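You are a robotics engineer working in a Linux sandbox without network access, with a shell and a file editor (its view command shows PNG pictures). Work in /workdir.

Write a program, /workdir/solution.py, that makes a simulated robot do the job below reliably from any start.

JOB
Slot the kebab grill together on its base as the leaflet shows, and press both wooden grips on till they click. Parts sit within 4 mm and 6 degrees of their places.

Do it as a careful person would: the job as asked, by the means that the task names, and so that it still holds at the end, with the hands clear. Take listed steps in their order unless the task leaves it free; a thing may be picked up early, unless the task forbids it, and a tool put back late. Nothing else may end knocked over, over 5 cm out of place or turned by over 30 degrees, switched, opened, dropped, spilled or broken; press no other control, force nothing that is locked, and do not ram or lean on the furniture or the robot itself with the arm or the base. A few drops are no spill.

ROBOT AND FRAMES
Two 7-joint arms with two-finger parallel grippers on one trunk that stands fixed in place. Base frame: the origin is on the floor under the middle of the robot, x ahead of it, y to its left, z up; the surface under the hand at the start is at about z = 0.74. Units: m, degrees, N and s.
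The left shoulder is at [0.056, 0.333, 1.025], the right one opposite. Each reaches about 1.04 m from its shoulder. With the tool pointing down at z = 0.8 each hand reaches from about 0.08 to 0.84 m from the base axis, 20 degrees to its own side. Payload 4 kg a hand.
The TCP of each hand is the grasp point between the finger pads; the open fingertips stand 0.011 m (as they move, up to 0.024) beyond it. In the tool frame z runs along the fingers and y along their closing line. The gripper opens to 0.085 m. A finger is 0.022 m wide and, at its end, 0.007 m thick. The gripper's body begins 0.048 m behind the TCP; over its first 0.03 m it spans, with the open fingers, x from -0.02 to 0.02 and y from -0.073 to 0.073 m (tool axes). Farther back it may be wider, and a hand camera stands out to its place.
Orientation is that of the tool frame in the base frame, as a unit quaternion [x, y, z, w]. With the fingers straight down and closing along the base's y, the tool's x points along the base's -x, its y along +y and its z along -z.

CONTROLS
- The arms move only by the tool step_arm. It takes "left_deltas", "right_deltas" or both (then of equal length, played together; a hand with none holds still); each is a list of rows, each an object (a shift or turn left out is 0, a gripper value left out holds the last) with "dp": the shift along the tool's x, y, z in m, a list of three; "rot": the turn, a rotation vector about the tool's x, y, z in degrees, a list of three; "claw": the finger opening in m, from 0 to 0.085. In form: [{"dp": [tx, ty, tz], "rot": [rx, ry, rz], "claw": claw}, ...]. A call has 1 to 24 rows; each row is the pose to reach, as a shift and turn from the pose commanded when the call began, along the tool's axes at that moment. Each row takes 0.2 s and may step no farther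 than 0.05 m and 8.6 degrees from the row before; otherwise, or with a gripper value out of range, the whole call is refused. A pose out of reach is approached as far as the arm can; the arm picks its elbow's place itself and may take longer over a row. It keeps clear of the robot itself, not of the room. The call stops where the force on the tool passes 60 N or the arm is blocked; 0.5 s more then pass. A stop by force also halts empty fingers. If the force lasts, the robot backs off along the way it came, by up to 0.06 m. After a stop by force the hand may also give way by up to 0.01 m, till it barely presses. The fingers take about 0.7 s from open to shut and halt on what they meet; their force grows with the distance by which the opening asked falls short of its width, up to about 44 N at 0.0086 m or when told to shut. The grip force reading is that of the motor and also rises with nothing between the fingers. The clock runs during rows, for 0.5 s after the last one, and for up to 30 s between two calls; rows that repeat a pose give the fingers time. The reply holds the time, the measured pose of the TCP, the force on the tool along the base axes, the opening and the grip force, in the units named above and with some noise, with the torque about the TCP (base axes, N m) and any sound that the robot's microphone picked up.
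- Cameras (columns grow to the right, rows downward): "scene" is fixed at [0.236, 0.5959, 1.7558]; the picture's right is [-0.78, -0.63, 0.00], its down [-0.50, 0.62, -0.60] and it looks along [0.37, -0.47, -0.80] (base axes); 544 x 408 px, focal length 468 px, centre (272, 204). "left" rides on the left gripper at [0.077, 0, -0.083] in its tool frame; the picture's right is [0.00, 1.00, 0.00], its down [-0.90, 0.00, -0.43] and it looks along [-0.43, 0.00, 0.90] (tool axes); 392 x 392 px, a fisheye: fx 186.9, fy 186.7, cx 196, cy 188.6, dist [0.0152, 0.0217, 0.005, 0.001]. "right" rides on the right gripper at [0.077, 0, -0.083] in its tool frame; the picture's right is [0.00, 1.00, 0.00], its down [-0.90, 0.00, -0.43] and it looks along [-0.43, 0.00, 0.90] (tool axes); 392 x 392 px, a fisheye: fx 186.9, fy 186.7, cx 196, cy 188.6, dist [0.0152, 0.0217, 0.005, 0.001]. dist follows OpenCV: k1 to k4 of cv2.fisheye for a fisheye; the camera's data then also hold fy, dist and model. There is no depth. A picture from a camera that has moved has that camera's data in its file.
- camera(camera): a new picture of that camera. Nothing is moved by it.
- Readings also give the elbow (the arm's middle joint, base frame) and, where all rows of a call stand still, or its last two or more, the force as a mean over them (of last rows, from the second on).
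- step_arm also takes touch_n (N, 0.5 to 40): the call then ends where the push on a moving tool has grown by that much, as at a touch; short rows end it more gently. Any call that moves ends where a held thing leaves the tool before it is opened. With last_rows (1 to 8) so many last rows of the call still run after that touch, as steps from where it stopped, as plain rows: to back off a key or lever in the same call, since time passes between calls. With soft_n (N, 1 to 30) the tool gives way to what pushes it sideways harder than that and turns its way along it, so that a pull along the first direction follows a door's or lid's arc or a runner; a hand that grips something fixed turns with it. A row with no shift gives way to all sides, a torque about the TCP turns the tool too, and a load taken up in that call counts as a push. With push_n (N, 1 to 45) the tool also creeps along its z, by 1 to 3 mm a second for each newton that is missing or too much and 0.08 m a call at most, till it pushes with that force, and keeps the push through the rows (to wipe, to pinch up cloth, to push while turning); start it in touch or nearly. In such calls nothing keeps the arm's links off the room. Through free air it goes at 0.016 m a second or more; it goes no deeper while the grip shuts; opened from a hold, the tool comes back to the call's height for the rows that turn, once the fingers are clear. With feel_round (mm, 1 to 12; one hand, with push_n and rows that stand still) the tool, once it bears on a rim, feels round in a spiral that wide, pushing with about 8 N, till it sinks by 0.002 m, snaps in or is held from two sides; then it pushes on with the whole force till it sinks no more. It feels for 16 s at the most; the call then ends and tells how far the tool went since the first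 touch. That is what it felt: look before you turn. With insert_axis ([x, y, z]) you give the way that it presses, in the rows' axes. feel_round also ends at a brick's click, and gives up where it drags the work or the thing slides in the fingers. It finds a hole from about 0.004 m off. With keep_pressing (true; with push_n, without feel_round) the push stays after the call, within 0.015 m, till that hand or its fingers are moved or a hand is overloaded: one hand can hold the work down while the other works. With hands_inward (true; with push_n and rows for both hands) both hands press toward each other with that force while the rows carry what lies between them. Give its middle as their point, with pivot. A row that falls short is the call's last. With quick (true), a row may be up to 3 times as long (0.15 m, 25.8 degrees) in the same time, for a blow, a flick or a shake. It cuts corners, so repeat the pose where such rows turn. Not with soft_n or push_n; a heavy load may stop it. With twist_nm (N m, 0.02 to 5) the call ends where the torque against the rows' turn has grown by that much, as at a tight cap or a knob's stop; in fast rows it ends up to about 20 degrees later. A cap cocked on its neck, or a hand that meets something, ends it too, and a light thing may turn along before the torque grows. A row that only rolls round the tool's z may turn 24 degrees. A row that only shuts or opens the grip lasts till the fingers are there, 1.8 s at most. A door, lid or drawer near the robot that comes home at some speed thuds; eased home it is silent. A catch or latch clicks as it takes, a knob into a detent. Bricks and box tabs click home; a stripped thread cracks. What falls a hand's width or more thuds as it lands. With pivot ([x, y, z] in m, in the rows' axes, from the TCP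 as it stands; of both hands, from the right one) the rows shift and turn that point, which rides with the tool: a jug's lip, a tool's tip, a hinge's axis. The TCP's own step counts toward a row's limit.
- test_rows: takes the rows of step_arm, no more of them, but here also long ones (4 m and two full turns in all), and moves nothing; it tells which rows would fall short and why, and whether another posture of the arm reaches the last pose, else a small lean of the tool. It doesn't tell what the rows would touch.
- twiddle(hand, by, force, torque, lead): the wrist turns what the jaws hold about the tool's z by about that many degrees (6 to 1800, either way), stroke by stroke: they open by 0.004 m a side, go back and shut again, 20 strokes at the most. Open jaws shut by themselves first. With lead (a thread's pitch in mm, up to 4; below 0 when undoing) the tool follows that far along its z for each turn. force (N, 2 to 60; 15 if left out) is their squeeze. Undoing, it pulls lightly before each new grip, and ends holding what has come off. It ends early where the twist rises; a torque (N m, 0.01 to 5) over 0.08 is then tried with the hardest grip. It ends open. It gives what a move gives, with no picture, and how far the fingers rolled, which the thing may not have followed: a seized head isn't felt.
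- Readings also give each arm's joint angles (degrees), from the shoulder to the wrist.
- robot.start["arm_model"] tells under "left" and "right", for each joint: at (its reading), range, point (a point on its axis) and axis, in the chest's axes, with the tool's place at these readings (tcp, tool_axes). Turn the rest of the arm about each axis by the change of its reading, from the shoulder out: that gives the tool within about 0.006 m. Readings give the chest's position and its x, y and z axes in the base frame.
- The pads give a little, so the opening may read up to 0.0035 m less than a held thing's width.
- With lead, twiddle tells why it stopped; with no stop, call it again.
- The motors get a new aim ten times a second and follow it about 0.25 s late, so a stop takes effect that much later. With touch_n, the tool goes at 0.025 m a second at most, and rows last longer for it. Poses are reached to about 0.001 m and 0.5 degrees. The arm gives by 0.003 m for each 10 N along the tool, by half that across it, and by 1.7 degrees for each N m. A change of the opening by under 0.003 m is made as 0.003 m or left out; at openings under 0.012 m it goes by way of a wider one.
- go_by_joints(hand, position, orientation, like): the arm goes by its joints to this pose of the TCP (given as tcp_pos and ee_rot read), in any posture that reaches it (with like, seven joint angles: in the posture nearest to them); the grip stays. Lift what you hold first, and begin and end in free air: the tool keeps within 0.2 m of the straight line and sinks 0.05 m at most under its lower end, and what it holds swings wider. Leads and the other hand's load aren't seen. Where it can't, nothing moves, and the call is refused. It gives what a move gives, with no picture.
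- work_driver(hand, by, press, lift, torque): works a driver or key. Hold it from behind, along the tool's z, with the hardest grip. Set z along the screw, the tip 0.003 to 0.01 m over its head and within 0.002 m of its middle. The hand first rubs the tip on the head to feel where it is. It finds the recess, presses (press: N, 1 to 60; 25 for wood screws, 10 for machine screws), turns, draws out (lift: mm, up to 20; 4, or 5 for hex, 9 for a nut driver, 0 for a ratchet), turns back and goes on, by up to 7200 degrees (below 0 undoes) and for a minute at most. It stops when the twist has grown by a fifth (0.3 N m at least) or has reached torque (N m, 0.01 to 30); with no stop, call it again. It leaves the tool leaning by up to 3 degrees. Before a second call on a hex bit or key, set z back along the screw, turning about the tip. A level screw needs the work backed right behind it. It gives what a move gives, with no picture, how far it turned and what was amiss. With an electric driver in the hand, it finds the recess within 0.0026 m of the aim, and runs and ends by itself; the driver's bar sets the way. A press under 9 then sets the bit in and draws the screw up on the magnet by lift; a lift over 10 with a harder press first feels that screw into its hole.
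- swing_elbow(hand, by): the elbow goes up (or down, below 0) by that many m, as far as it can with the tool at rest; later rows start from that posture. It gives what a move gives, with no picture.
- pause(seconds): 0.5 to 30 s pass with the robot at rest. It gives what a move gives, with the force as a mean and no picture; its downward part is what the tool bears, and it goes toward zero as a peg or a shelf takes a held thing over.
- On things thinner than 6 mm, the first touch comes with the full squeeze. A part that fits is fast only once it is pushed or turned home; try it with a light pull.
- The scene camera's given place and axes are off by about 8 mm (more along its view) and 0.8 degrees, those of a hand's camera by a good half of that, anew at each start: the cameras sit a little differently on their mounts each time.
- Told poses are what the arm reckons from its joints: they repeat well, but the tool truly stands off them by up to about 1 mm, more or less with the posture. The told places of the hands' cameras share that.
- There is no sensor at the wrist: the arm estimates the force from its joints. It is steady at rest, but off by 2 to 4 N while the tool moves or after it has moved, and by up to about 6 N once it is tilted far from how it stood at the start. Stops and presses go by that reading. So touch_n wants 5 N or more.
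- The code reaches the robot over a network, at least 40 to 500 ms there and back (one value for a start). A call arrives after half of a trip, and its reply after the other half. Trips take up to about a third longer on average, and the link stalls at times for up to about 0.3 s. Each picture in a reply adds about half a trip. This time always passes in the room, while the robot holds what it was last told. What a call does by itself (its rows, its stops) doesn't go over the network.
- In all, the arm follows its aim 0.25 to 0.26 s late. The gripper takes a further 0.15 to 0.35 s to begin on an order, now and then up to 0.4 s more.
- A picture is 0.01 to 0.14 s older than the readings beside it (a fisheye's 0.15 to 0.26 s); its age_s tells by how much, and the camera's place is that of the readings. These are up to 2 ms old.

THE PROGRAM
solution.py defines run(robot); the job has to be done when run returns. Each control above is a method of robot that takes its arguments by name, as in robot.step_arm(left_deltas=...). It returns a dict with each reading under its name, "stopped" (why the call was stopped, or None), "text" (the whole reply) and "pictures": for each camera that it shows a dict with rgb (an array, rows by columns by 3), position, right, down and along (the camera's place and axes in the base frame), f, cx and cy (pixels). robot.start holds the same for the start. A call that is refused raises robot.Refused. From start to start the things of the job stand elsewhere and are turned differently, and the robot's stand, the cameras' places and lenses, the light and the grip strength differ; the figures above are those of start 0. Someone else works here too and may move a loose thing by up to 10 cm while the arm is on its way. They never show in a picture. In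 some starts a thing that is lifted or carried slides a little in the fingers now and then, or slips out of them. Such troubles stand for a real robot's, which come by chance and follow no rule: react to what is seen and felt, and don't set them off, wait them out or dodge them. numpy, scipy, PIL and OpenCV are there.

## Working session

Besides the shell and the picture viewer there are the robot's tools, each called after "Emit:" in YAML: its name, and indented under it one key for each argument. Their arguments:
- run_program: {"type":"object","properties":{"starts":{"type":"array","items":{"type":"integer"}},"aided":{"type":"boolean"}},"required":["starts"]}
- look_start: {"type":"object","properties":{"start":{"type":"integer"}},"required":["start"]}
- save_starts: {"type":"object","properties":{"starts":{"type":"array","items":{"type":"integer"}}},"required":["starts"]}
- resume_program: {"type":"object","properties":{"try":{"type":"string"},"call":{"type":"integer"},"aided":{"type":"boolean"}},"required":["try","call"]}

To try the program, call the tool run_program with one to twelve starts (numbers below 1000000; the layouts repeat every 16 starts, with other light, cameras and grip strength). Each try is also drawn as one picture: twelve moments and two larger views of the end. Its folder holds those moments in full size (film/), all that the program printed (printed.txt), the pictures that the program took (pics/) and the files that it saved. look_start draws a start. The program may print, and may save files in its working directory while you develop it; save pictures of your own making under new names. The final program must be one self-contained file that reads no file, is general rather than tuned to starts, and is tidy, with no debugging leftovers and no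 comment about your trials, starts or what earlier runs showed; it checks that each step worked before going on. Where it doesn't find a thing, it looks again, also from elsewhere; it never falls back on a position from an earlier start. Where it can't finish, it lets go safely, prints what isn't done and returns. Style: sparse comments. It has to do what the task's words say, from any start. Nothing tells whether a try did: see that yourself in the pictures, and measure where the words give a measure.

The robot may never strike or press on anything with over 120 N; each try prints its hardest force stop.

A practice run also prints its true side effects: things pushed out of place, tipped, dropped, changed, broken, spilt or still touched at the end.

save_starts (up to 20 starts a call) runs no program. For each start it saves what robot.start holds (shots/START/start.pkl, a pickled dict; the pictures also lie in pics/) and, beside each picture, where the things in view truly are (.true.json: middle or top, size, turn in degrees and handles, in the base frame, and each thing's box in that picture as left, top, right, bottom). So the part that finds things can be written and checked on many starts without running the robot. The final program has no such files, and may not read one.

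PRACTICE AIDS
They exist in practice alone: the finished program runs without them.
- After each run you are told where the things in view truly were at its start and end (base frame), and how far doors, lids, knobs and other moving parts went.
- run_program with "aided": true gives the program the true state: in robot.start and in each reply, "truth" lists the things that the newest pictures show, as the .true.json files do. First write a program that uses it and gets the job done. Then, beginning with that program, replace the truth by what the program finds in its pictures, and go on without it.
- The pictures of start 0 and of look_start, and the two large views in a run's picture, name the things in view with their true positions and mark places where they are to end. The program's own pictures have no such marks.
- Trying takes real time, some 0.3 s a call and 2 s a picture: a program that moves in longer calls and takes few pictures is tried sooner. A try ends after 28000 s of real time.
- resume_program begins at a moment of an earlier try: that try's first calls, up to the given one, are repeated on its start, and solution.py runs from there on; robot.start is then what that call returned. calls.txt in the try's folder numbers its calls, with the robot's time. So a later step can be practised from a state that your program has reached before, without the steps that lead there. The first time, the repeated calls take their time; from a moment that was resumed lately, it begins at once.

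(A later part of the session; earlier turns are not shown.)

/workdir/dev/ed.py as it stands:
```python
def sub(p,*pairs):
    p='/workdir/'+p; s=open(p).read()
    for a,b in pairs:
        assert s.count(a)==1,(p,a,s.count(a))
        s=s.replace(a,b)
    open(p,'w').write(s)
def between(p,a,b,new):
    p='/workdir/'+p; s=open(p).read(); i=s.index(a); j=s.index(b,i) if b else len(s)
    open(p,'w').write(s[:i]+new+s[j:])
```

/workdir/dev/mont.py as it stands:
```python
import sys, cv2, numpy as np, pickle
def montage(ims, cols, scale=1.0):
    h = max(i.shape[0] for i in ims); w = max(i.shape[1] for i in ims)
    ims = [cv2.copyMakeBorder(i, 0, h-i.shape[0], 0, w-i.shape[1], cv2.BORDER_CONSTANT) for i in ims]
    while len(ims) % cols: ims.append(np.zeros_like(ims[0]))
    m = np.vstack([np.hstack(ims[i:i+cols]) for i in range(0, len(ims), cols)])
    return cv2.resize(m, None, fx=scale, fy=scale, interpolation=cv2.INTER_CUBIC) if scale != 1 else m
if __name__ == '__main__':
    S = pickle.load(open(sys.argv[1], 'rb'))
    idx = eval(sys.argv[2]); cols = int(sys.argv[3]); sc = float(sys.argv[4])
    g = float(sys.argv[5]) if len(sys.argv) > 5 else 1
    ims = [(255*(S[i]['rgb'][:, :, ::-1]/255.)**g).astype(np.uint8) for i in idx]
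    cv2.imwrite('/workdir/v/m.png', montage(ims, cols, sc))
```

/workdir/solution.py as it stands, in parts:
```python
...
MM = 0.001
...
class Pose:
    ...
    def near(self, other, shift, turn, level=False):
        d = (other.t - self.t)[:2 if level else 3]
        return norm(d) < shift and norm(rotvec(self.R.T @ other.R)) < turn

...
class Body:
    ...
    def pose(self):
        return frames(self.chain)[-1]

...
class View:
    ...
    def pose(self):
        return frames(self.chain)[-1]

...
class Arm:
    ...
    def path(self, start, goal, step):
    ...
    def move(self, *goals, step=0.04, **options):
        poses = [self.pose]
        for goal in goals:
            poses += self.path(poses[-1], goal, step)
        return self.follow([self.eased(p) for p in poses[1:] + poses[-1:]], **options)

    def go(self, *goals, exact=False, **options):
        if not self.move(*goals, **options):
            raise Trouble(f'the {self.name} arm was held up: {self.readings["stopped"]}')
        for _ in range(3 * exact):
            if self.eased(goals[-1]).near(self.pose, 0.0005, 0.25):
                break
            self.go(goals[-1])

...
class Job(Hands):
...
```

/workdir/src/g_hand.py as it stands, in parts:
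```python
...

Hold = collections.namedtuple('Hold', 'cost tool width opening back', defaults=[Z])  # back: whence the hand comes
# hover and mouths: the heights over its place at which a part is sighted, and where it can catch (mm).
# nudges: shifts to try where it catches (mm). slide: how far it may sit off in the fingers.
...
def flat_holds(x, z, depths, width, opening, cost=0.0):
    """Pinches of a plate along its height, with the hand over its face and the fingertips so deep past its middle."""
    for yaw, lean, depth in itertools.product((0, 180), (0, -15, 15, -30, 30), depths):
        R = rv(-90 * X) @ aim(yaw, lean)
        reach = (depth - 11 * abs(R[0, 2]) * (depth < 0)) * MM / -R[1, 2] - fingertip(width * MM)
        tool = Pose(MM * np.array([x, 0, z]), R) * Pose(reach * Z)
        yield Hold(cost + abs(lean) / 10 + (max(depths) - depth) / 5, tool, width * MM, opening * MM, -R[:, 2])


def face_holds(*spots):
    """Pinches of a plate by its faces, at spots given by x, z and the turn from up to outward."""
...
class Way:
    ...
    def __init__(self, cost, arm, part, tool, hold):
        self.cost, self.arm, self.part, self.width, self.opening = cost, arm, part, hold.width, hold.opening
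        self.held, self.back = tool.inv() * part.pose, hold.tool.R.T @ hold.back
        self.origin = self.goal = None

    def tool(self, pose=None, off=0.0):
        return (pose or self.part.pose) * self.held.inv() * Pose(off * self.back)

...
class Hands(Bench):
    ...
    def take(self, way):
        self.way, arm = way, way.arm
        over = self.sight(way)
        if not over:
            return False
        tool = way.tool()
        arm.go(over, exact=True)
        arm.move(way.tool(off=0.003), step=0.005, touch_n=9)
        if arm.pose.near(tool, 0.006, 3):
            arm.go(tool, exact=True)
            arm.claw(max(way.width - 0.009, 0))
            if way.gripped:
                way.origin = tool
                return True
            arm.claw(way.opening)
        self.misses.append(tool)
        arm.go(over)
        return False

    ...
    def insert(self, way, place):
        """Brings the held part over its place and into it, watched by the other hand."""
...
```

```bash
cd /workdir && cut -c1-260 runs/026_start20/log.txt | head -90
```

```text
 341.6  tour 0
 341.6  >review  
 341.6   track [0, 1, 2] base[0.525 0.032 0.758] y-3 base 0.96/549 end  0.62/160 err [-0.2  1.3  0.1] t0/0 play [-0.6 -0.   0.   0.  -0.   0.1]
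 341.6   track [0, 1, 2] side[0.404 0.291 0.792] y90 side 0.79/435 err [0.2 1.2 0.2] t0/1
 341.6   track [0, 1, 2] side[0.468 0.291 0.792] y90 side 0.82/440 err [0.1 1.  0.2] t0/0
 341.6   track [0, 1, 2] wire[ 0.659 -0.251  0.759] y169 wire 0.74/498 err [ 0.1  1.8 -0.3] t0/0
 341.6   track [0, 1, 2] char[ 0.437 -0.43   0.761] y93 char 0.99/352 err [-0.6  1.5  0.4] t0/0
 341.6   track [0, 1, 2] wood[ 0.501 -0.247  0.751] y125 wood 0.97/134 err [0.3 0.7 0.3] t90/90
 341.6   track [0, 1, 2] wood[0.345 0.199 0.751] y152 wood 0.89/58 err [-0.   1.3  0.3] t90/90
 341.6    find end plate None
 341.6   fallen end plate ('end [0.686 0.175 0.763] y36', '0.81', True, 'err [0.1 0.7 1.5] t85/84')
 341.6     base[0.525 0.032 0.758] y-3 0.96 err [-0.2  1.3  0.1] t0/0
 341.6     end [0.41  0.038 0.827] y87 0.62 err [0.  0.7 0. ] t0/0
 341.6     side[0.404 0.291 0.792] y90 0.79 err [0.2 1.2 0.2] t0/1
 341.6     side[0.468 0.291 0.792] y90 0.82 err [0.1 1.  0.2] t0/0
 341.6     wire[ 0.659 -0.251  0.759] y169 0.74 err [ 0.1  1.8 -0.3] t0/0
 341.6     char[ 0.437 -0.43   0.761] y93 0.99 err [-0.6  1.5  0.4] t0/0
 341.6     wood[ 0.501 -0.247  0.751] y125 0.97 err [0.3 0.7 0.3] t90/90
 341.6     wood[0.345 0.199 0.751] y152 0.89 err [-0.   1.3  0.3] t90/90
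 341.6     end [0.686 0.175 0.763] y36 0.81 err [0.1 0.7 1.5] t85/84
 341.6  >rescue end [0.686 0.175 0.763] y36
 378.9    track [8] end [0.687 0.176 0.765] y36 end  0.64/128 err [0.9 1.6 2.7] t85/85
 378.9    find end plate None
 385.9    track [9] end [0.688 0.175 0.764] y36 end  0.63/130 err [1.7 1.  2.1] t85/86
 385.9    track [8, 9] end [0.687 0.175 0.764] y36 end  0.63/256 err [1.5 1.3 2. ] t85/85
 397.2   <take left end [0.687 0.175 0.764] y36 w3  lean10 c0.0 gap 0.0027 force 24.5 span 0.666 [  3.  63.  -3.  50.  -7.  69. -38.]
 397.2   >hand_over left end [0.687 0.175 0.764] y36 w3  lean10 c0.0 right end [0.48  0.05  1.034] y-23 w3  lean42 c0.5
 402.1      * left [0.7011 0.2304 0.949 ] F [-1.1  0.9 -0.9] gap 0.0 ['heard: thud', 'stopped in row 6 (left hand): the held thing left the tool; the commanded pose is now the measured one'] [  4.  56.  -2.  34.  -8.  92. -42.]
 402.1    TROUBLE in hand_over the part slipped out of the fingers
 402.1   TROUBLE in rescue the part slipped out of the fingers
 402.1  SETBACK Trouble('the part slipped out of the fingers') [('grill base', [0.525, 0.031, 0.758], 177.0, 0), (' end plate', [0.718, 0.241, 0.748], 144.0, 95), (' end plate', [0.41, 0.037, 0.827], 177.0, 0), ('side plate', [0.404, 0.29, 0.792], -90.0, 0), (
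 402.1  >let_go
 508.9  tour 10
 508.9  >review  
 508.9   track [10, 11, 12] base[0.525 0.032 0.757] y-3 base 0.96/709 end  0.70/249 err [ 0.   1.  -0.5] t0/0 play [-0.9  0.4  0.  -0.2 -0.   0. ]
 508.9   track [10, 11, 12] side[0.404 0.291 0.792] y90 side 0.83/460 err [0.2 1.1 0.3] t0/1
 508.9   track [10, 11, 12] side[0.469 0.291 0.792] y90 side 0.83/495 err [0.7 1.1 0.4] t0/0
 508.9   track [10, 11, 12] wire[ 0.659 -0.252  0.759] y169 wire 0.73/432 err [-0.1  1.3 -0.4] t0/0
 508.9   track [10, 11, 12] char[ 0.437 -0.431  0.762] y93 char 0.99/335 err [-1.1  1.3  0.6] t0/0
 508.9   track [10, 11, 12] wood[ 0.501 -0.247  0.751] y125 wood 0.98/157 err [-0.1  0.6  0.3] t90/90
 508.9   track [10, 11, 12] wood[0.345 0.2   0.751] y152 wood 0.93/95 err [-0.   1.5  0.5] t90/90
 508.9    find end plate None
 508.9   fallen end plate ('end [0.719 0.241 0.749] y54', '0.86', True, 'err [0.6 0.4 1.5] t95/95')
 508.9     base[0.525 0.032 0.757] y-3 0.96 err [ 0.   1.  -0.5] t0/0
 508.9     end [0.41  0.037 0.826] y87 0.70 err [-0.4  0.5 -0.6] t0/0
 508.9     side[0.404 0.291 0.792] y90 0.83 err [0.2 1.1 0.3] t0/1
 508.9     side[0.469 0.291 0.792] y90 0.83 err [0.7 1.1 0.4] t0/0
 508.9     wire[ 0.659 -0.252  0.759] y169 0.73 err [-0.1  1.3 -0.4] t0/0
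 508.9     char[ 0.437 -0.431  0.762] y93 0.99 err [-1.1  1.3  0.6] t0/0
 508.9     wood[ 0.501 -0.247  0.751] y125 0.98 err [-0.1  0.6  0.3] t90/90
 508.9     wood[0.345 0.2   0.751] y152 0.93 err [-0.   1.5  0.5] t90/90
 508.9     end [0.719 0.241 0.749] y54 0.86 err [0.6 0.4 1.5] t95/95
 508.9  >rescue end [0.719 0.241 0.749] y54
 546.1    track [18] end [0.719 0.243 0.751] y54 end  0.59/128 err [1.2 1.6 3.2] t95/95
 546.1    find end plate None
 553.1    track [19] end [0.722 0.242 0.75 ] y55 end  0.53/132 err [3.6 1.1 2.4] t95/98
 553.1    track [18, 19] end [0.72  0.244 0.752] y54 end  0.59/262 err [2.1 3.  3.6] t95/96
 564.1   <take left end [0.72  0.244 0.752] y54 w3  lean6 c0.0 gap 0.0032 force 24.9 span 0.694 [  5.  68.   4.  39.  -1.  78. -57.]
 564.1   >hand_over left end [0.72  0.244 0.752] y54 w3  lean6 c0.0 right end [0.48  0.05  1.034] y-23 w3  lean42 c0.5
 568.6      * left [0.7208 0.2956 0.9044] F [-1.4 -0.6  0.6] gap 0.0 ['stopped in row 4 (left hand): the held thing left the tool; the commanded pose is now the measured one'] [  5.  63.   4.  28.  -1.  95. -56.]
 568.6    TROUBLE in hand_over the part slipped out of the fingers
 568.6   TROUBLE in rescue the part slipped out of the fingers
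 568.6  SETBACK Trouble('the part slipped out of the fingers') [('grill base', [0.525, 0.031, 0.758], 177.0, 0), (' end plate', [0.719, 0.25, 0.748], 139.0, 95), (' end plate', [0.41, 0.037, 0.827], 177.0, 0), ('side plate', [0.404, 0.29, 0.792], -90.0, 0), ('
 568.6  >let_go
 667.7  tour 20
 667.7  >review  
 667.7   track [20, 21, 22] base[0.525 0.032 0.758] y-3 base 0.96/648 end  0.72/193 err [-0.1  1.4 -0.4] t0/0 play [-0.7  0.3  0.1 -0.1 -0.   0.2]
 667.7   track [20, 21, 22] side[0.404 0.291 0.792] y90 side 0.76/370 err [0.1 1.3 0.4] t0/1
 667.7   track [20, 21, 22] side[0.468 0.291 0.793] y90 side 0.83/392 err [-0.   1.4  0.5] t0/0
 667.7   track [20, 21, 22] wire[ 0.659 -0.251  0.758] y169 wire 0.75/558 err [ 0.2  2.1 -0.7] t0/1
 667.7   track [20, 21, 22] char[ 0.438 -0.43   0.762] y93 char 0.99/417 err [-0.5  1.8  0.7] t0/0
 667.7   track [20, 21, 22] wood[ 0.501 -0.247  0.751] y125 wood 0.97/141 err [0.3 1.  0.4] t90/90
 667.7   track [20, 21, 22] wood[0.345 0.199 0.752] y152 wood 0.93/64 err [0.2 1.4 0.6] t90/90
 667.7    find end plate None
 667.7   fallen end plate ('end [0.72 0.25 0.75] y49', '0.85', True, 'err [0.7 0.4 1.7] t95/95')
 667.7     base[0.525 0.032 0.758] y-3 0.96 err [-0.1  1.4 -0.4] t0/0
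 667.7     end [0.41  0.038 0.827] y87 0.72 err [-0.3  0.9 -0.3] t0/0
 667.7     side[0.404 0.291 0.792] y90 0.76 err [0.1 1.3 0.4] t0/1
 667.7     side[0.468 0.291 0.793] y90 0.83 err [-0.   1.4  0.5] t0/0
 667.7     wire[ 0.659 -0.251  0.758] y169 0.75 err [ 0.2  2.1 -0.7] t0/1
 667.7     char[ 0.438 -0.43   0.762] y93 0.99 err [-0.5  1.8  0.7] t0/0
 667.7     wood[ 0.501 -0.247  0.751] y125 0.97 err [0.3 1.  0.4] t90/90
 667.7     wood[0.345 0.199 0.752] y152 0.93 err [0.2 1.4 0.6] t90/90
 667.7     end [0.72 0.25 0.75] y49 0.85 err [0.7 0.4 1.7] t95/95
 667.7  >rescue end [0.72 0.25 0.75] y49
 704.3    track [28] end [0.721 0.252 0.752] y49 end  0.68/132 err [1.7 2.3 3.8] t95/95
 704.3    find end plate None
 711.3    track [29] end [0.723 0.251 0.75 ] y49 end  0.50/132 err [3.8 0.9 2.2] t95/98
 711.3    track [28, 29] end [0.722 0.253 0.751] y48 end  0.61/267 err [2.5 2.6 3.2] t95/96
 720.3   <take left end [0.722 0.253 0.751] y48 w3  lean6 c0.0 gap 0.0027 force 25.0 span 0.697 [  4.  69.   3.  38.   1.  79. -52.]
```

View /workdir/runs/026_start20/film.png

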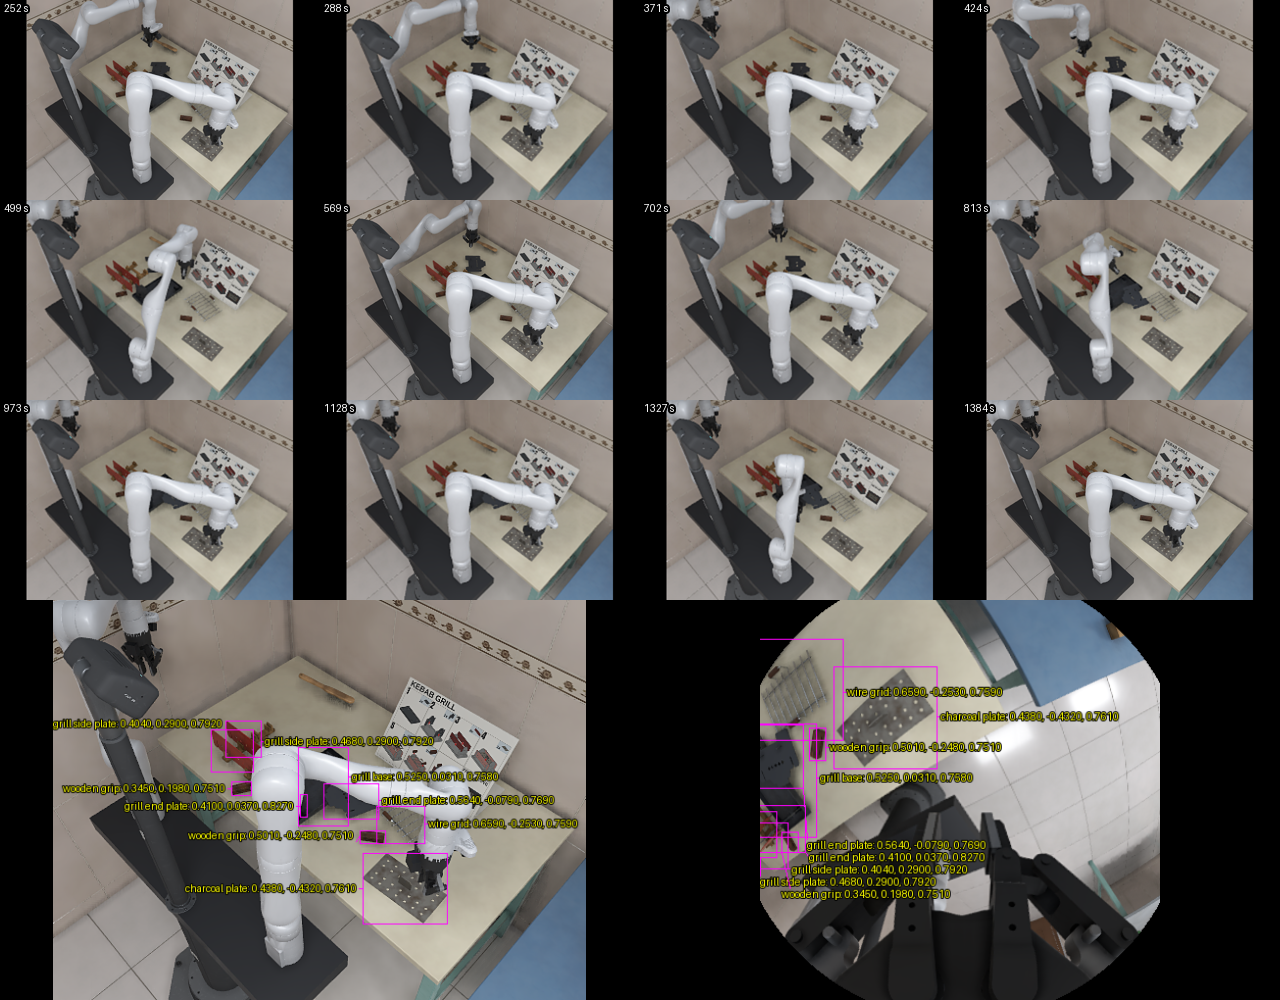

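```bash
cd /workdir && cut -c1-300 runs/026_start20/log.txt | sed -n 90,200p | grep -v 'track \[.., .., ..\] \(side\|wire\|char\|wood\)' | grep -v '^ *[0-9.]*      *\(side\|wire\|char\|wood\|base\)' | head -50; python3 dev/mont.py runs/026_start20/shots.pkl "[8,9,18,19]" 2 2 0.6
```

```text
 720.3   <take left end [0.722 0.253 0.751] y48 w3  lean6 c0.0 gap 0.0027 force 25.0 span 0.697 [  4.  69.   3.  38.   1.  79. -52.]
 720.3   >hand_over left end [0.722 0.253 0.751] y48 w3  lean6 c0.0 right end [0.48  0.05  1.034] y-23 w3  lean42 c0.5
 731.0      * left [0.5561 0.0994 1.0491] F [ 0.1  2.5 -1.5] gap 0.0 ['heard: thud, thud', 'stopped in row 8 (left hand): the held thing left the tool; the commanded pose is now the measured one'] [-29.  40. -43.  87. -36.  60.  46.]
 731.0    TROUBLE in hand_over the part slipped out of the fingers
 731.0   TROUBLE in rescue the part slipped out of the fingers
 731.0  SETBACK Trouble('the part slipped out of the fingers') [('grill base', [0.525, 0.031, 0.758], 177.0, 0), (' end plate', [0.564, -0.079, 0.769], 83.0, 87), (' end plate', [0.41, 0.037, 0.827], 177.0, 0), ('side plate', [0.404, 0.29, 0.792], -90.0, 0), ('side plate', [0.468, 0.29, 0.792], -90.
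 731.0  >let_go
 833.1  tour 30
 833.1  >review  
 833.1   track [30, 31, 32] base[0.524 0.032 0.758] y-3 base 0.74/615 end  0.51/105 err [-0.7  1.1 -0.3] t0/0 play [-0.6  0.1  0.   0.3  0.   0. ]
 833.1    find end plate None
 833.1   fallen end plate None
 833.1     end [0.41  0.038 0.826] y87 0.51 err [-0.3  1.  -0.5] t0/0
 833.1  SETBACK Trouble('the end plate is not to be seen') [('grill base', [0.525, 0.031, 0.758], 177.0, 0), (' end plate', [0.564, -0.079, 0.769], 83.0, 87), (' end plate', [0.41, 0.037, 0.827], 177.0, 0), ('side plate', [0.404, 0.29, 0.792], -90.0, 0), ('side plate', [0.468, 0.29, 0.792], -90.0, 0
 833.1  >let_go
 943.5  tour 38
 943.5  >review  
 943.5   track [38, 39, 40] base[0.525 0.032 0.758] y-3 base 0.78/738 end  0.74/261 err [ 0.3  0.9 -0.5] t0/0 play [-0.9  0.5  0.  -0.  -0.   0. ]
 943.5    find end plate None
 943.5   fallen end plate ('end [0.265 0.088 0.85 ] y-137', '0.72', True, 'err [-144.9   50.5   23.5] t0/109')
 943.5     end [0.41  0.038 0.826] y87 0.74 err [-0.2  0.5 -0.8] t0/0
 943.5     end [0.265 0.088 0.85 ] y-137 0.72 err [-144.9   50.5   23.5] t0/109
 943.5  >rescue end [0.265 0.088 0.85 ] y-137
 984.2    track [46] end [0.263 0.083 0.85 ] y-138 end  0.06/150 err [-146.8   45.6   22.5] t0/109
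 984.2    find end plate ('end [0.173 0.19  0.827] y90', '0.93', 'err [-237.3  153.5   -0.2] t0/4')
 984.2    track [46] end [0.173 0.191 0.827] y90 end  0.92/56 err [-237.3  153.6   -0.2] t0/4
 984.2   <take none 0 gap 0.0199
 991.3   track [47] end [0.167 0.189 0.827] y90 end  0.14/33 err [-242.8  152.4    0.2] t0/2
 991.3   find end plate None
 991.3   TROUBLE in take the end plate is not where it was
 991.3  SETBACK Trouble('the end plate is not where it was') [('grill base', [0.525, 0.031, 0.758], 177.0, 0), (' end plate', [0.564, -0.079, 0.769], 83.0, 87), (' end plate', [0.41, 0.037, 0.827], 177.0, 0), ('side plate', [0.404, 0.29, 0.792], -90.0, 0), ('side plate', [0.468, 0.29, 0.792], -90.0,
 991.3  >let_go
1099.3  tour 48
1099.3  >review  
1099.3   track [48, 49, 50] base[0.524 0.032 0.758] y-3 base 0.76/563 end  0.61/93 err [-0.8  1.  -0.2] t0/0 play [-0.2  0.   0.   0.2 -0.  -0. ]
1099.3    find end plate None
1099.3   fallen end plate ('end [ 0.247 -0.103  0.821] y-158', '0.93', True, 'err [-162.5 -140.3   -5.7] t0/101')
1099.3     end [0.409 0.038 0.826] y87 0.61 err [-0.6  1.4 -0.6] t0/0
1099.3     end [ 0.247 -0.103  0.821] y-158 0.93 err [-162.5 -140.3   -5.7] t0/101
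1099.3  >rescue end [ 0.247 -0.103  0.821] y-158
1137.6    track [56] end [ 0.241 -0.098  0.817] y-159 end  0.07/163 err [-168.8 -135.4  -10.2] t0/101
1137.6    find end plate ('end [ 0.154 -0.216  0.827] y90', '0.59', 'err [-256.  -252.5   -0.2] t0/5')
1137.6    track [56] end [ 0.154 -0.216  0.827] y90 end  0.59/52 err [-255.5 -252.5   -0.2] t0/5
1137.6   <take none 0 gap 0.0199
1144.2   track [57] end [ 0.158 -0.212  0.827] y90 end  0.08/82 err [-252.2 -249.5    0. ] t0/4
1144.2   find end plate ('end [ 0.192 -0.214  0.826] y90', '0.66', 'err [-217.5 -251.5   -0.9] t0/9')
1144.2   track [57] end [ 0.192 -0.218  0.826] y90 end  0.67/74 err [-217.5 -255.5   -1. ] t0/9
1144.2  <take none 0 gap 0.0279
1150.1   track [58] end [ 0.203 -0.219  0.824] y90 end  0.64/73 err [-207.4 -255.8   -2.8] t0/13
1150.1   find end plate None
```

View /workdir/v/m.png

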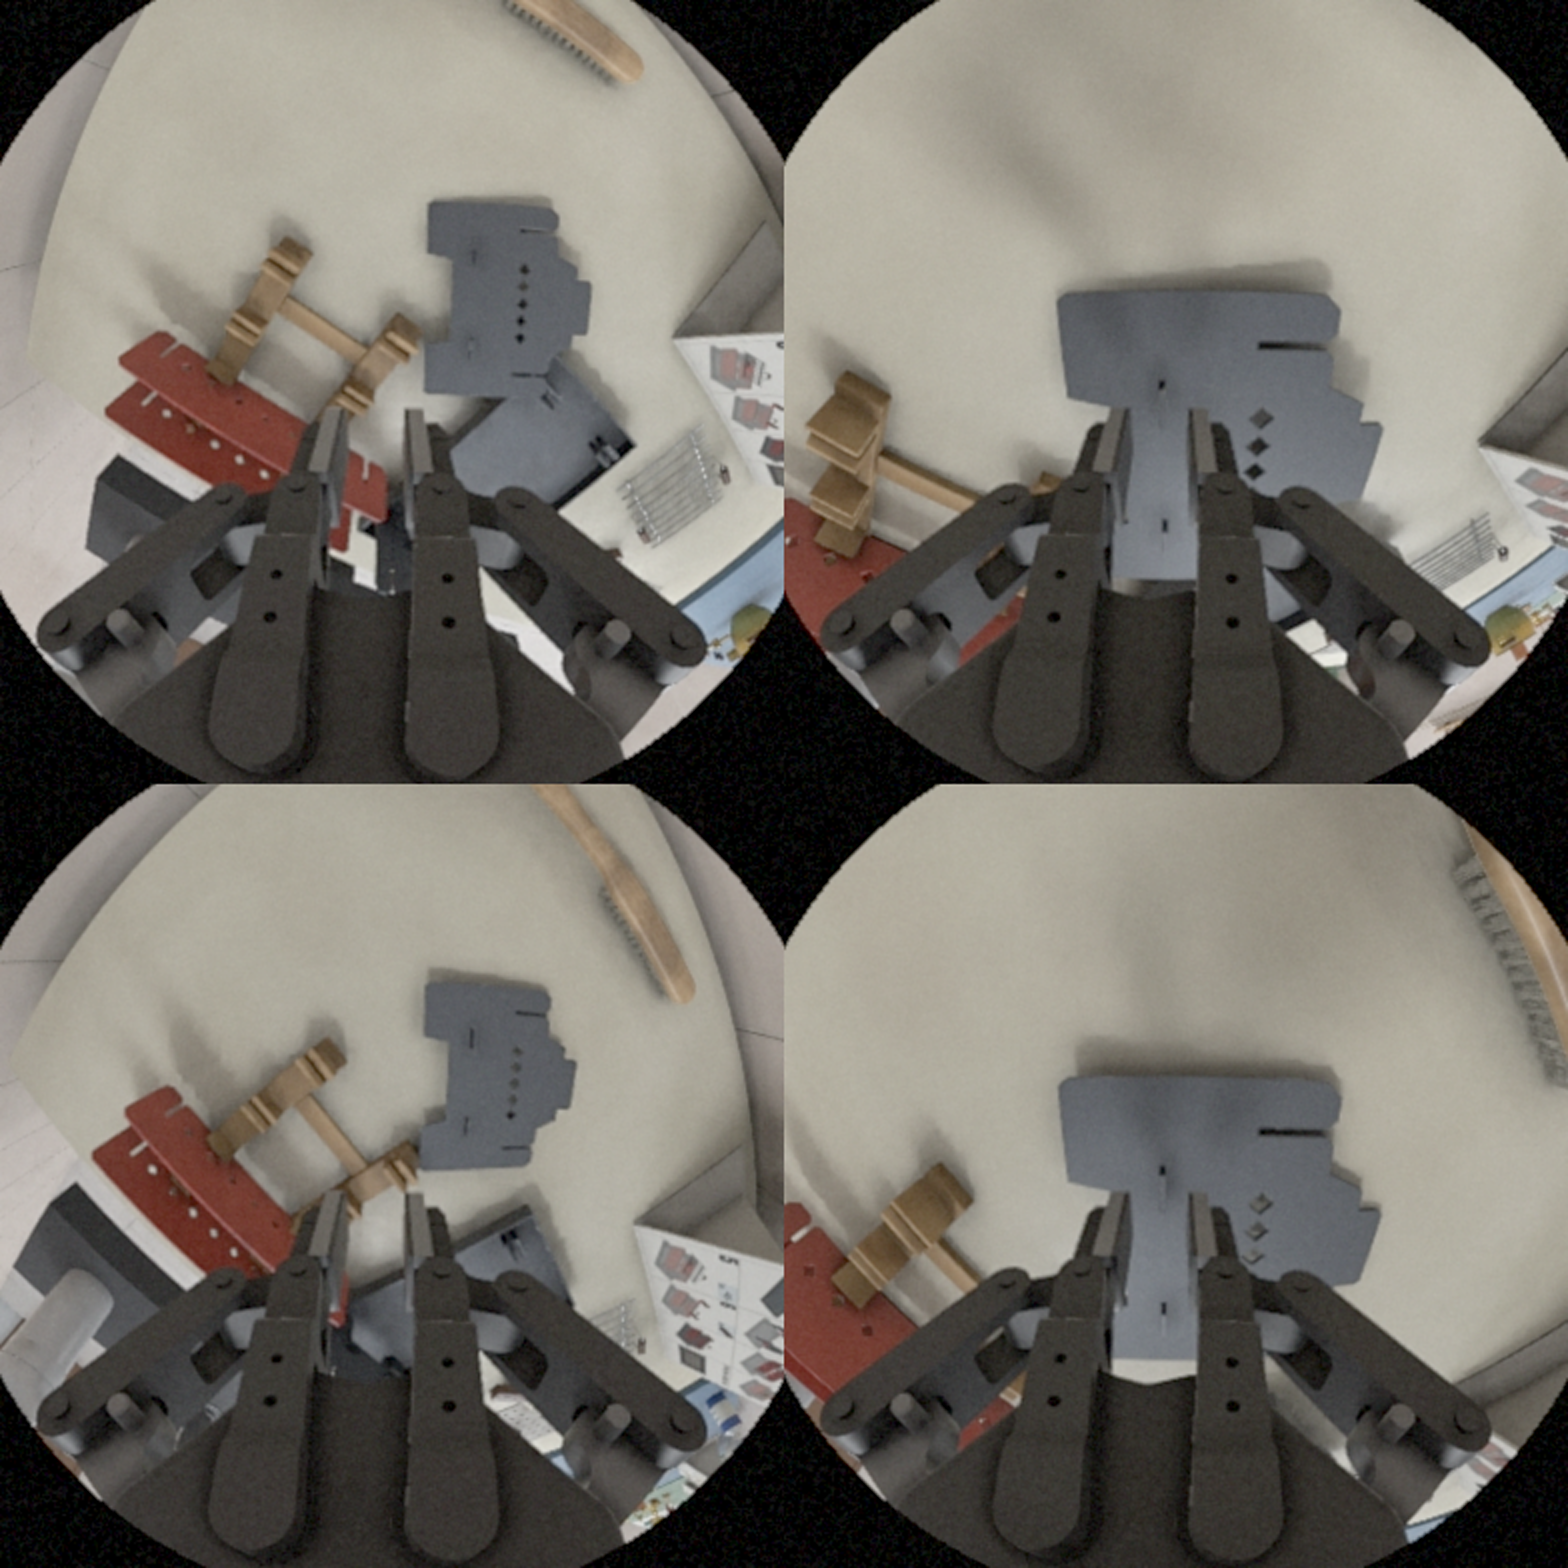

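```bash
cd /workdir && cat dev/ov.py; python3 dev/ov.py 026_start20 "[18,19]" 4 "(130,80,330,240)" 2>&1 | tail -3; ls -t v | head -3
```

```text
import sys; sys.path.insert(0,'/workdir/dev')
from util import *
import glob
# usage: ov.py run "[idx]" [scale] [crop]
run=glob.glob('/workdir/runs/%s*'%sys.argv[1])[0]
S=pickle.load(open(run+'/shots.pkl','rb'))
SH={s.name:s for s in (BASE,END,SIDE,COAL,GRID,GRIP,RACK)}
s=float(sys.argv[3]) if len(sys.argv)>3 else 2
crop=eval(sys.argv[4]) if len(sys.argv)>4 else None
ims=[]
for i in eval(sys.argv[2]):
    d=S[i]; v=shot_view(d,Link(Pose(*d['mount'])))
    if 'fit' in d:
        v.chain=(Link(Pose(*d['fit'][0])),); bodies=[Body(SH[n],Link(Pose(t,R))) for n,t,R in d['fit'][1]]
    else: bodies=[Body(SH[n],Link(Pose(t,R))) for n,t,R in d['bodies'] if n!='rack']
    ims.append(draw(v,bodies,s=s,crop=crop))
cv2.imwrite('/workdir/v/m.png',montage(ims,min(len(ims),2)))
>  - img data type = object is not supported
>  - Expected Ptr<cv::UMat> for argument 'img'

m.png
m20.png
m1.png
```

```bash
cd /workdir && cat dev/util.py
```

```text
import sys,pickle,json,glob,cv2,numpy as np
sys.path.insert(0,'/workdir/dev')
from mont import montage
np.set_printoptions(suppress=True,linewidth=200,precision=4)
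def load_src(names='abc'):
    g={}
    for f in sorted(glob.glob('/workdir/src/*.py')):
        if f.split('/')[-1][0] in names: exec(compile(open(f).read(),f,'exec'),g)
    return g
globals().update({k:v for k,v in load_src('abcd').items() if not k.startswith('__')})
NAMES={'grill base':BASE,'grill end plate':END,'grill side plate':SIDE,'charcoal plate':COAL,'wire grid':GRID,'wooden grip':GRIP}
def true_pose(t):
    sh=NAMES[t['name']]; c=np.array(t['centre'])
    if sh is BASE: return flat(c[0],c[1],0.74,t['yaw'])
    R=rz(t['yaw']+(90 if sh in(END,GRID,GRIP) else 0))
    if sh is GRIP and t['tilt']>45: R=rz(t['yaw'])@rv([0,90,0])@rz(90)
    return Pose(c-R@sh.middle,R)
def hands_of(state,cam):
    hs=[cam,'left' if cam=='right' else 'right']
    return [(Pose(state[h+'_tcp_pos'],Rotation.from_quat(state[h+'_ee_rot']).as_matrix()),state[h+'_finger_gap']) for h in hs]
def start_view(k,cam,mount=None):
    d=pickle.load(open(f'/workdir/shots/{k}/start.pkl','rb'))
    v=View(d['pictures'][cam],mount or Link(CAMERA,(3,3,3,.5,.5,.5)),hands_of(d,cam)); v.rgb=d['pictures'][cam]['rgb']
    from lay import things
    v.truth=[t for t in things(k) if t['name'] in NAMES]
    return v
def shot_view(d,mount):
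    v=View(d,mount,hands_of(d['state'],d['cam'])); v.rgb=d['rgb']; v.truth=[t for t in (d.get('truth') or []) if t['name'] in NAMES]; return v
def draw(v,bodies,s=3,g=0.7,crop=None):
    im=(255*(v.rgb[:,:,::-1]/255.)**g).astype(np.uint8)
    im=cv2.resize(im,None,fx=s,fy=s,interpolation=cv2.INTER_CUBIC)
    m=cv2.resize(v.clear,None,fx=s,fy=s,interpolation=cv2.INTER_NEAREST).astype(np.uint8)
    cv2.drawContours(im,cv2.findContours(m,cv2.RETR_LIST,cv2.CHAIN_APPROX_NONE)[0],-1,(255,128,0),1)
    for b in bodies:
        P,uv,n,w=v.outline(b,bodies)
        if not len(P): continue
        off,st,co=np.where(w>0,v.find_wires(uv,n,2,w),v.find_edges(uv,n,2,b.shape.colour))
        for p,o,a,c in zip(uv,off,st,co):
            u=np.round((p+0.5)*s-0.5).astype(int)
            col=(0,255,255) if c<=0.15 else (0,255,0) if (a>0.045 and abs(o)<1) else (255,0,255)
            cv2.rectangle(im,tuple(map(int,u)),tuple(map(int,u+(s>2))),col,-1)
    return im[:int(300*s)] if crop is None else im[int(crop[2]*s):int(crop[3]*s),int(crop[0]*s):int(crop[1]*s)]
```

```bash
cd /workdir && python3 dev/ov.py 026_start20 "[18,19]" 4 "(120,320,70,270)" 2>&1 | tail -3
```

```text
(no output)
```

View /workdir/v/m.png

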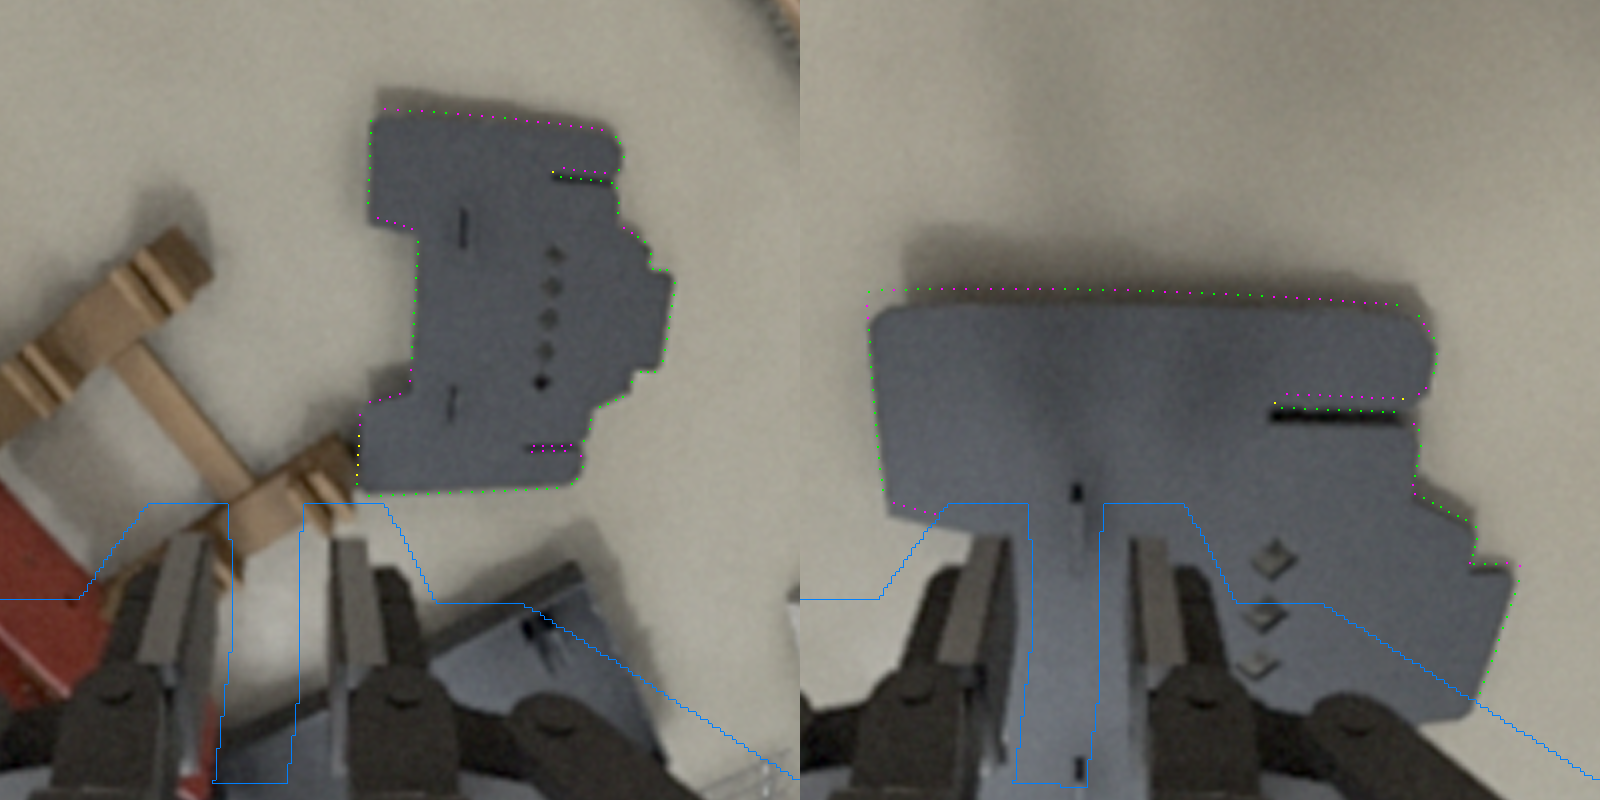

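```bash
cd /workdir && cat > /tmp/e1.py <<'EOF'
import sys; sys.path.insert(0,'/workdir/dev')
from ed import *
sub('src/g_hand.py',
("""Hold = collections.namedtuple('Hold', 'cost tool width opening back', defaults=[Z])  # back: whence the hand comes
""","""# back: whence the hand comes. felt: the fingertips go on till they touch what lies under them.
Hold = collections.namedtuple('Hold', 'cost tool width opening back felt', defaults=[Z, False])
"""),
("width * MM, opening * MM, -R[:, 2])\n\n\ndef face","width * MM, opening * MM, -R[:, 2], True)\n\n\ndef face"),
("""        self.cost, self.arm, self.part, self.width, self.opening = cost, arm, part, hold.width, hold.opening
""","""        self.cost, self.arm, self.part = cost, arm, part
        self.width, self.opening, self.felt = hold.width, hold.opening, hold.felt
"""),
("""        arm.move(way.tool(off=0.003), step=0.005, touch_n=9)
        if arm.pose.near(tool, 0.006, 3):
            arm.go(tool, exact=True)
""","""        arm.move(way.tool(off=-0.006 if way.felt else 0.003), step=0.005, touch_n=6 if way.felt else 9)
        if arm.pose.near(tool, 0.007, 3):
            if not way.felt:
                arm.go(tool, exact=True)
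"""))
EOF
python3 /tmp/e1.py && python3 dev/res.py 019_start20 18 2 "[0.5875,0.1558,1]" && cat >> solution.py <<'EOF'
_w3 = Job.work
def _once(j, attempt, setbacks):
    if attempt > 1: raise SystemError('enough')
    _w3(j, attempt, setbacks)
Job.work = _once
EOF
```

```text
1621 clean.py
```

Emit:
resume_program:
  try: "019_start20"
  call: 140
  aided: true

```text
start 20: the program ran to its end; ended at 498 s after 142 calls; force stops 0; side effects: none; picture: runs/027_start20/film.png
truly, at the start (base frame, m): grill base middle [0.525, 0.031, 0.758], turned 177.0 degrees; grill end plate middle [0.532, 0.29, 0.827], turned 0.0 degrees; grill end plate middle [0.596, 0.29, 0.827], turned 0.0 degrees; grill side plate middle [0.404, 0.29, 0.792], turned -90.0 degrees; grill side plate middle [0.468, 0.29, 0.792], turned -90.0 degrees; charcoal plate middle [0.438, -0.432, 0.761], turned -87.0 degrees; wire grid middle [0.659, -0.253, 0.759], turned -101.0 degrees; wooden grip middle [0.345, 0.198, 0.751], turned 62.0 degrees; wooden grip middle [0.501, -0.248, 0.751], turned 35.0 degrees
truly, at the end (base frame, m): grill base middle [0.525, 0.031, 0.758], turned 177.0 degrees; grill end plate middle [0.64, 0.025, 0.827], turned 177.0 degrees; grill end plate middle [0.41, 0.037, 0.827], turned 177.0 degrees; grill side plate middle [0.404, 0.29, 0.792], turned -90.0 degrees; grill side plate middle [0.468, 0.29, 0.792], turned -90.0 degrees; charcoal plate middle [0.438, -0.432, 0.761], turned -87.0 degrees; wire grid middle [0.659, -0.253, 0.759], turned -101.0 degrees; wooden grip middle [0.345, 0.198, 0.751], turned 62.0 degrees; wooden grip middle [0.501, -0.248, 0.751], turned 35.0 degrees
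SystemError: enough
```

```bash
cd /workdir && cat > dev/l.sh <<'EOF'
#!/bin/bash
# log of a run without the routine review lines
cut -c1-${W:-280} /workdir/runs/$1*/log.txt | grep -v 'track \[[0-9]*, [0-9]*, [0-9]*\] \(side\|wire\|char\|wood\)' | grep -v '^ *[0-9.]*     \(side\|wire\|char\|wood\|base\|end \)' | grep -v '>review'
EOF
chmod +x dev/l.sh; dev/l.sh 027
```

```text
 349.6  tour 0
 349.6   track [0, 1, 2] base[0.525 0.032 0.758] y-3 base 0.97/550 end  0.62/152 err [-0.3  1.2  0. ] t0/0 play [-0.7  0.   0.   0.  -0.   0.1]
 349.6    find end plate None
 349.6   fallen end plate ('end [0.686 0.175 0.763] y36', '0.81', True, 'err [0.1 0.7 1.3] t85/84')
 349.6  >rescue end [0.686 0.175 0.763] y36
 386.9    track [8] end [0.687 0.176 0.765] y36 end  0.64/126 err [0.6 1.7 2.8] t85/85
 386.9    find end plate None
 393.8    track [9] end [0.687 0.176 0.765] y36 end  0.59/131 err [1.5 1.6 3. ] t85/86
 393.8    track [8, 9] end [0.687 0.176 0.765] y36 end  0.61/255 err [1.1 1.8 2.8] t85/86
 401.6   <take left end [0.687 0.176 0.765] y36 w3  lean10 c0.0 gap 0.0032 force 24.7 span 0.670 [  3.  64.  -3.  49.  -7.  70. -39.]
 401.6   >hand_over left end [0.687 0.176 0.765] y36 w3  lean10 c0.0 right end [0.48  0.05  1.034] y-23 w3  lean42 c0.5
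 423.6    track [10, 11] end [0.481 0.046 1.031] y-15 end  0.92/214 err [1.3 2.  0.8] t51/51
 433.0   >install right end [0.481 0.046 1.031] y-15 w3  lean43 c0.5 P[0.115 0.    0.012] y90
 446.2    <vantage P[0.48  0.066 0.97 ] y-90 cpu 0
 457.6     track [12, 13] base[0.524 0.03  0.758] y-3 base 0.87/234 end  0.68/183 err [-0.9 -0.5 -0.2] t0/0 play [-0.5  0.5  0.1 -0.2 -0.  -0.2]
 457.6    gauge #12 off [  2.5   0.2 -43.1] [ 0.09 -0.18  0.22] slid [0. 0. 0.] [0. 0. 0.] end  0.85/155 base 0.82/249 end  0.69/183 err [ 0.6 -1.1  0.8] t1/1
 476.9    steps True 172.7:-5.6 171.1:-4.2 168.0:-4.0 165.6:-3.6 163.5:-4.1 162.0:-4.2 159.4:-3.9 157.9:-3.8 156.1:-4.7 153.6:-4.5 148.7:-5.0 146.5:-3.7 145.3:-3.3 144.7:0.5 seat 142.5 F [0.4 2.5 0.5]
 476.9    track [14, 15] base[0.524 0.03  0.758] y-4 base 0.81/278 end  0.67/167 err [-0.8 -1.1 -0.5] t0/1 play [-0.3  0.5  0.1 -0.3  0.  -0.1]
 484.1    track [16, 17] base[0.524 0.032 0.758] y-3 base 0.88/222 end  0.69/184 end  0.75/158 err [-0.7  0.6 -0.5] t0/0 play [-0.5  0.7  0.1 -0.2  0.  -0.2] [-0.5 -0.   0.2  0.3  0.  -0.1]
 490.8  SETBACK SystemError('enough') [('grill base', [0.525, 0.031, 0.758], 177.0, 0), (' end plate', [0.64, 0.025, 0.827], 177.0, 0), (' end plate', [0.41, 0.037, 0.827], 177.0, 0), ('side plate', [0.404, 0.29, 0.792], -90.0, 0), ('side plate', [0.468, 0.29, 0.792], -90.0, 0), 
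 490.8  >let_go
 497.2  if len(j.fitted) >= 2: raise SystemError('enough') < self.step() < _w3(j, attempt, setbacks) < job.work(attempt, setbacks) SystemError: enough
 497.2  VERDICT BAD 8 worst 474.3 end [0 0 0] end [0 0 0] side[ 134 -187  -40] side[  70 -191  -40] char[ 63 467 -55] wire[-149  277 -129] wood[  73 -157 -149] t90 wood[-106  280 -149] t90
```

```bash
cd /workdir && cat dev/mont.py | head -30; python3 dev/mont.py runs/026_start20/shots.pkl "[30,32,33,34,35,36]" 3 1.4 0.6; cp v/m.png v/m1.png; python3 dev/mont.py runs/021_start20/shots.pkl "[10,12,13,14,16,17]" 3 1.4 0.6
```

```text
import sys, cv2, numpy as np, pickle
def montage(ims, cols, scale=1.0):
    h = max(i.shape[0] for i in ims); w = max(i.shape[1] for i in ims)
    ims = [cv2.copyMakeBorder(i, 0, h-i.shape[0], 0, w-i.shape[1], cv2.BORDER_CONSTANT) for i in ims]
    while len(ims) % cols: ims.append(np.zeros_like(ims[0]))
    m = np.vstack([np.hstack(ims[i:i+cols]) for i in range(0, len(ims), cols)])
    return cv2.resize(m, None, fx=scale, fy=scale, interpolation=cv2.INTER_CUBIC) if scale != 1 else m
if __name__ == '__main__':
    S = pickle.load(open(sys.argv[1], 'rb'))
    idx = eval(sys.argv[2]); cols = int(sys.argv[3]); sc = float(sys.argv[4])
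    g = float(sys.argv[5]) if len(sys.argv) > 5 else 1
    ims = [(255*(S[i]['rgb'][:, :, ::-1]/255.)**g).astype(np.uint8) for i in idx]
    cv2.imwrite('/workdir/v/m.png', montage(ims, cols, sc))
```

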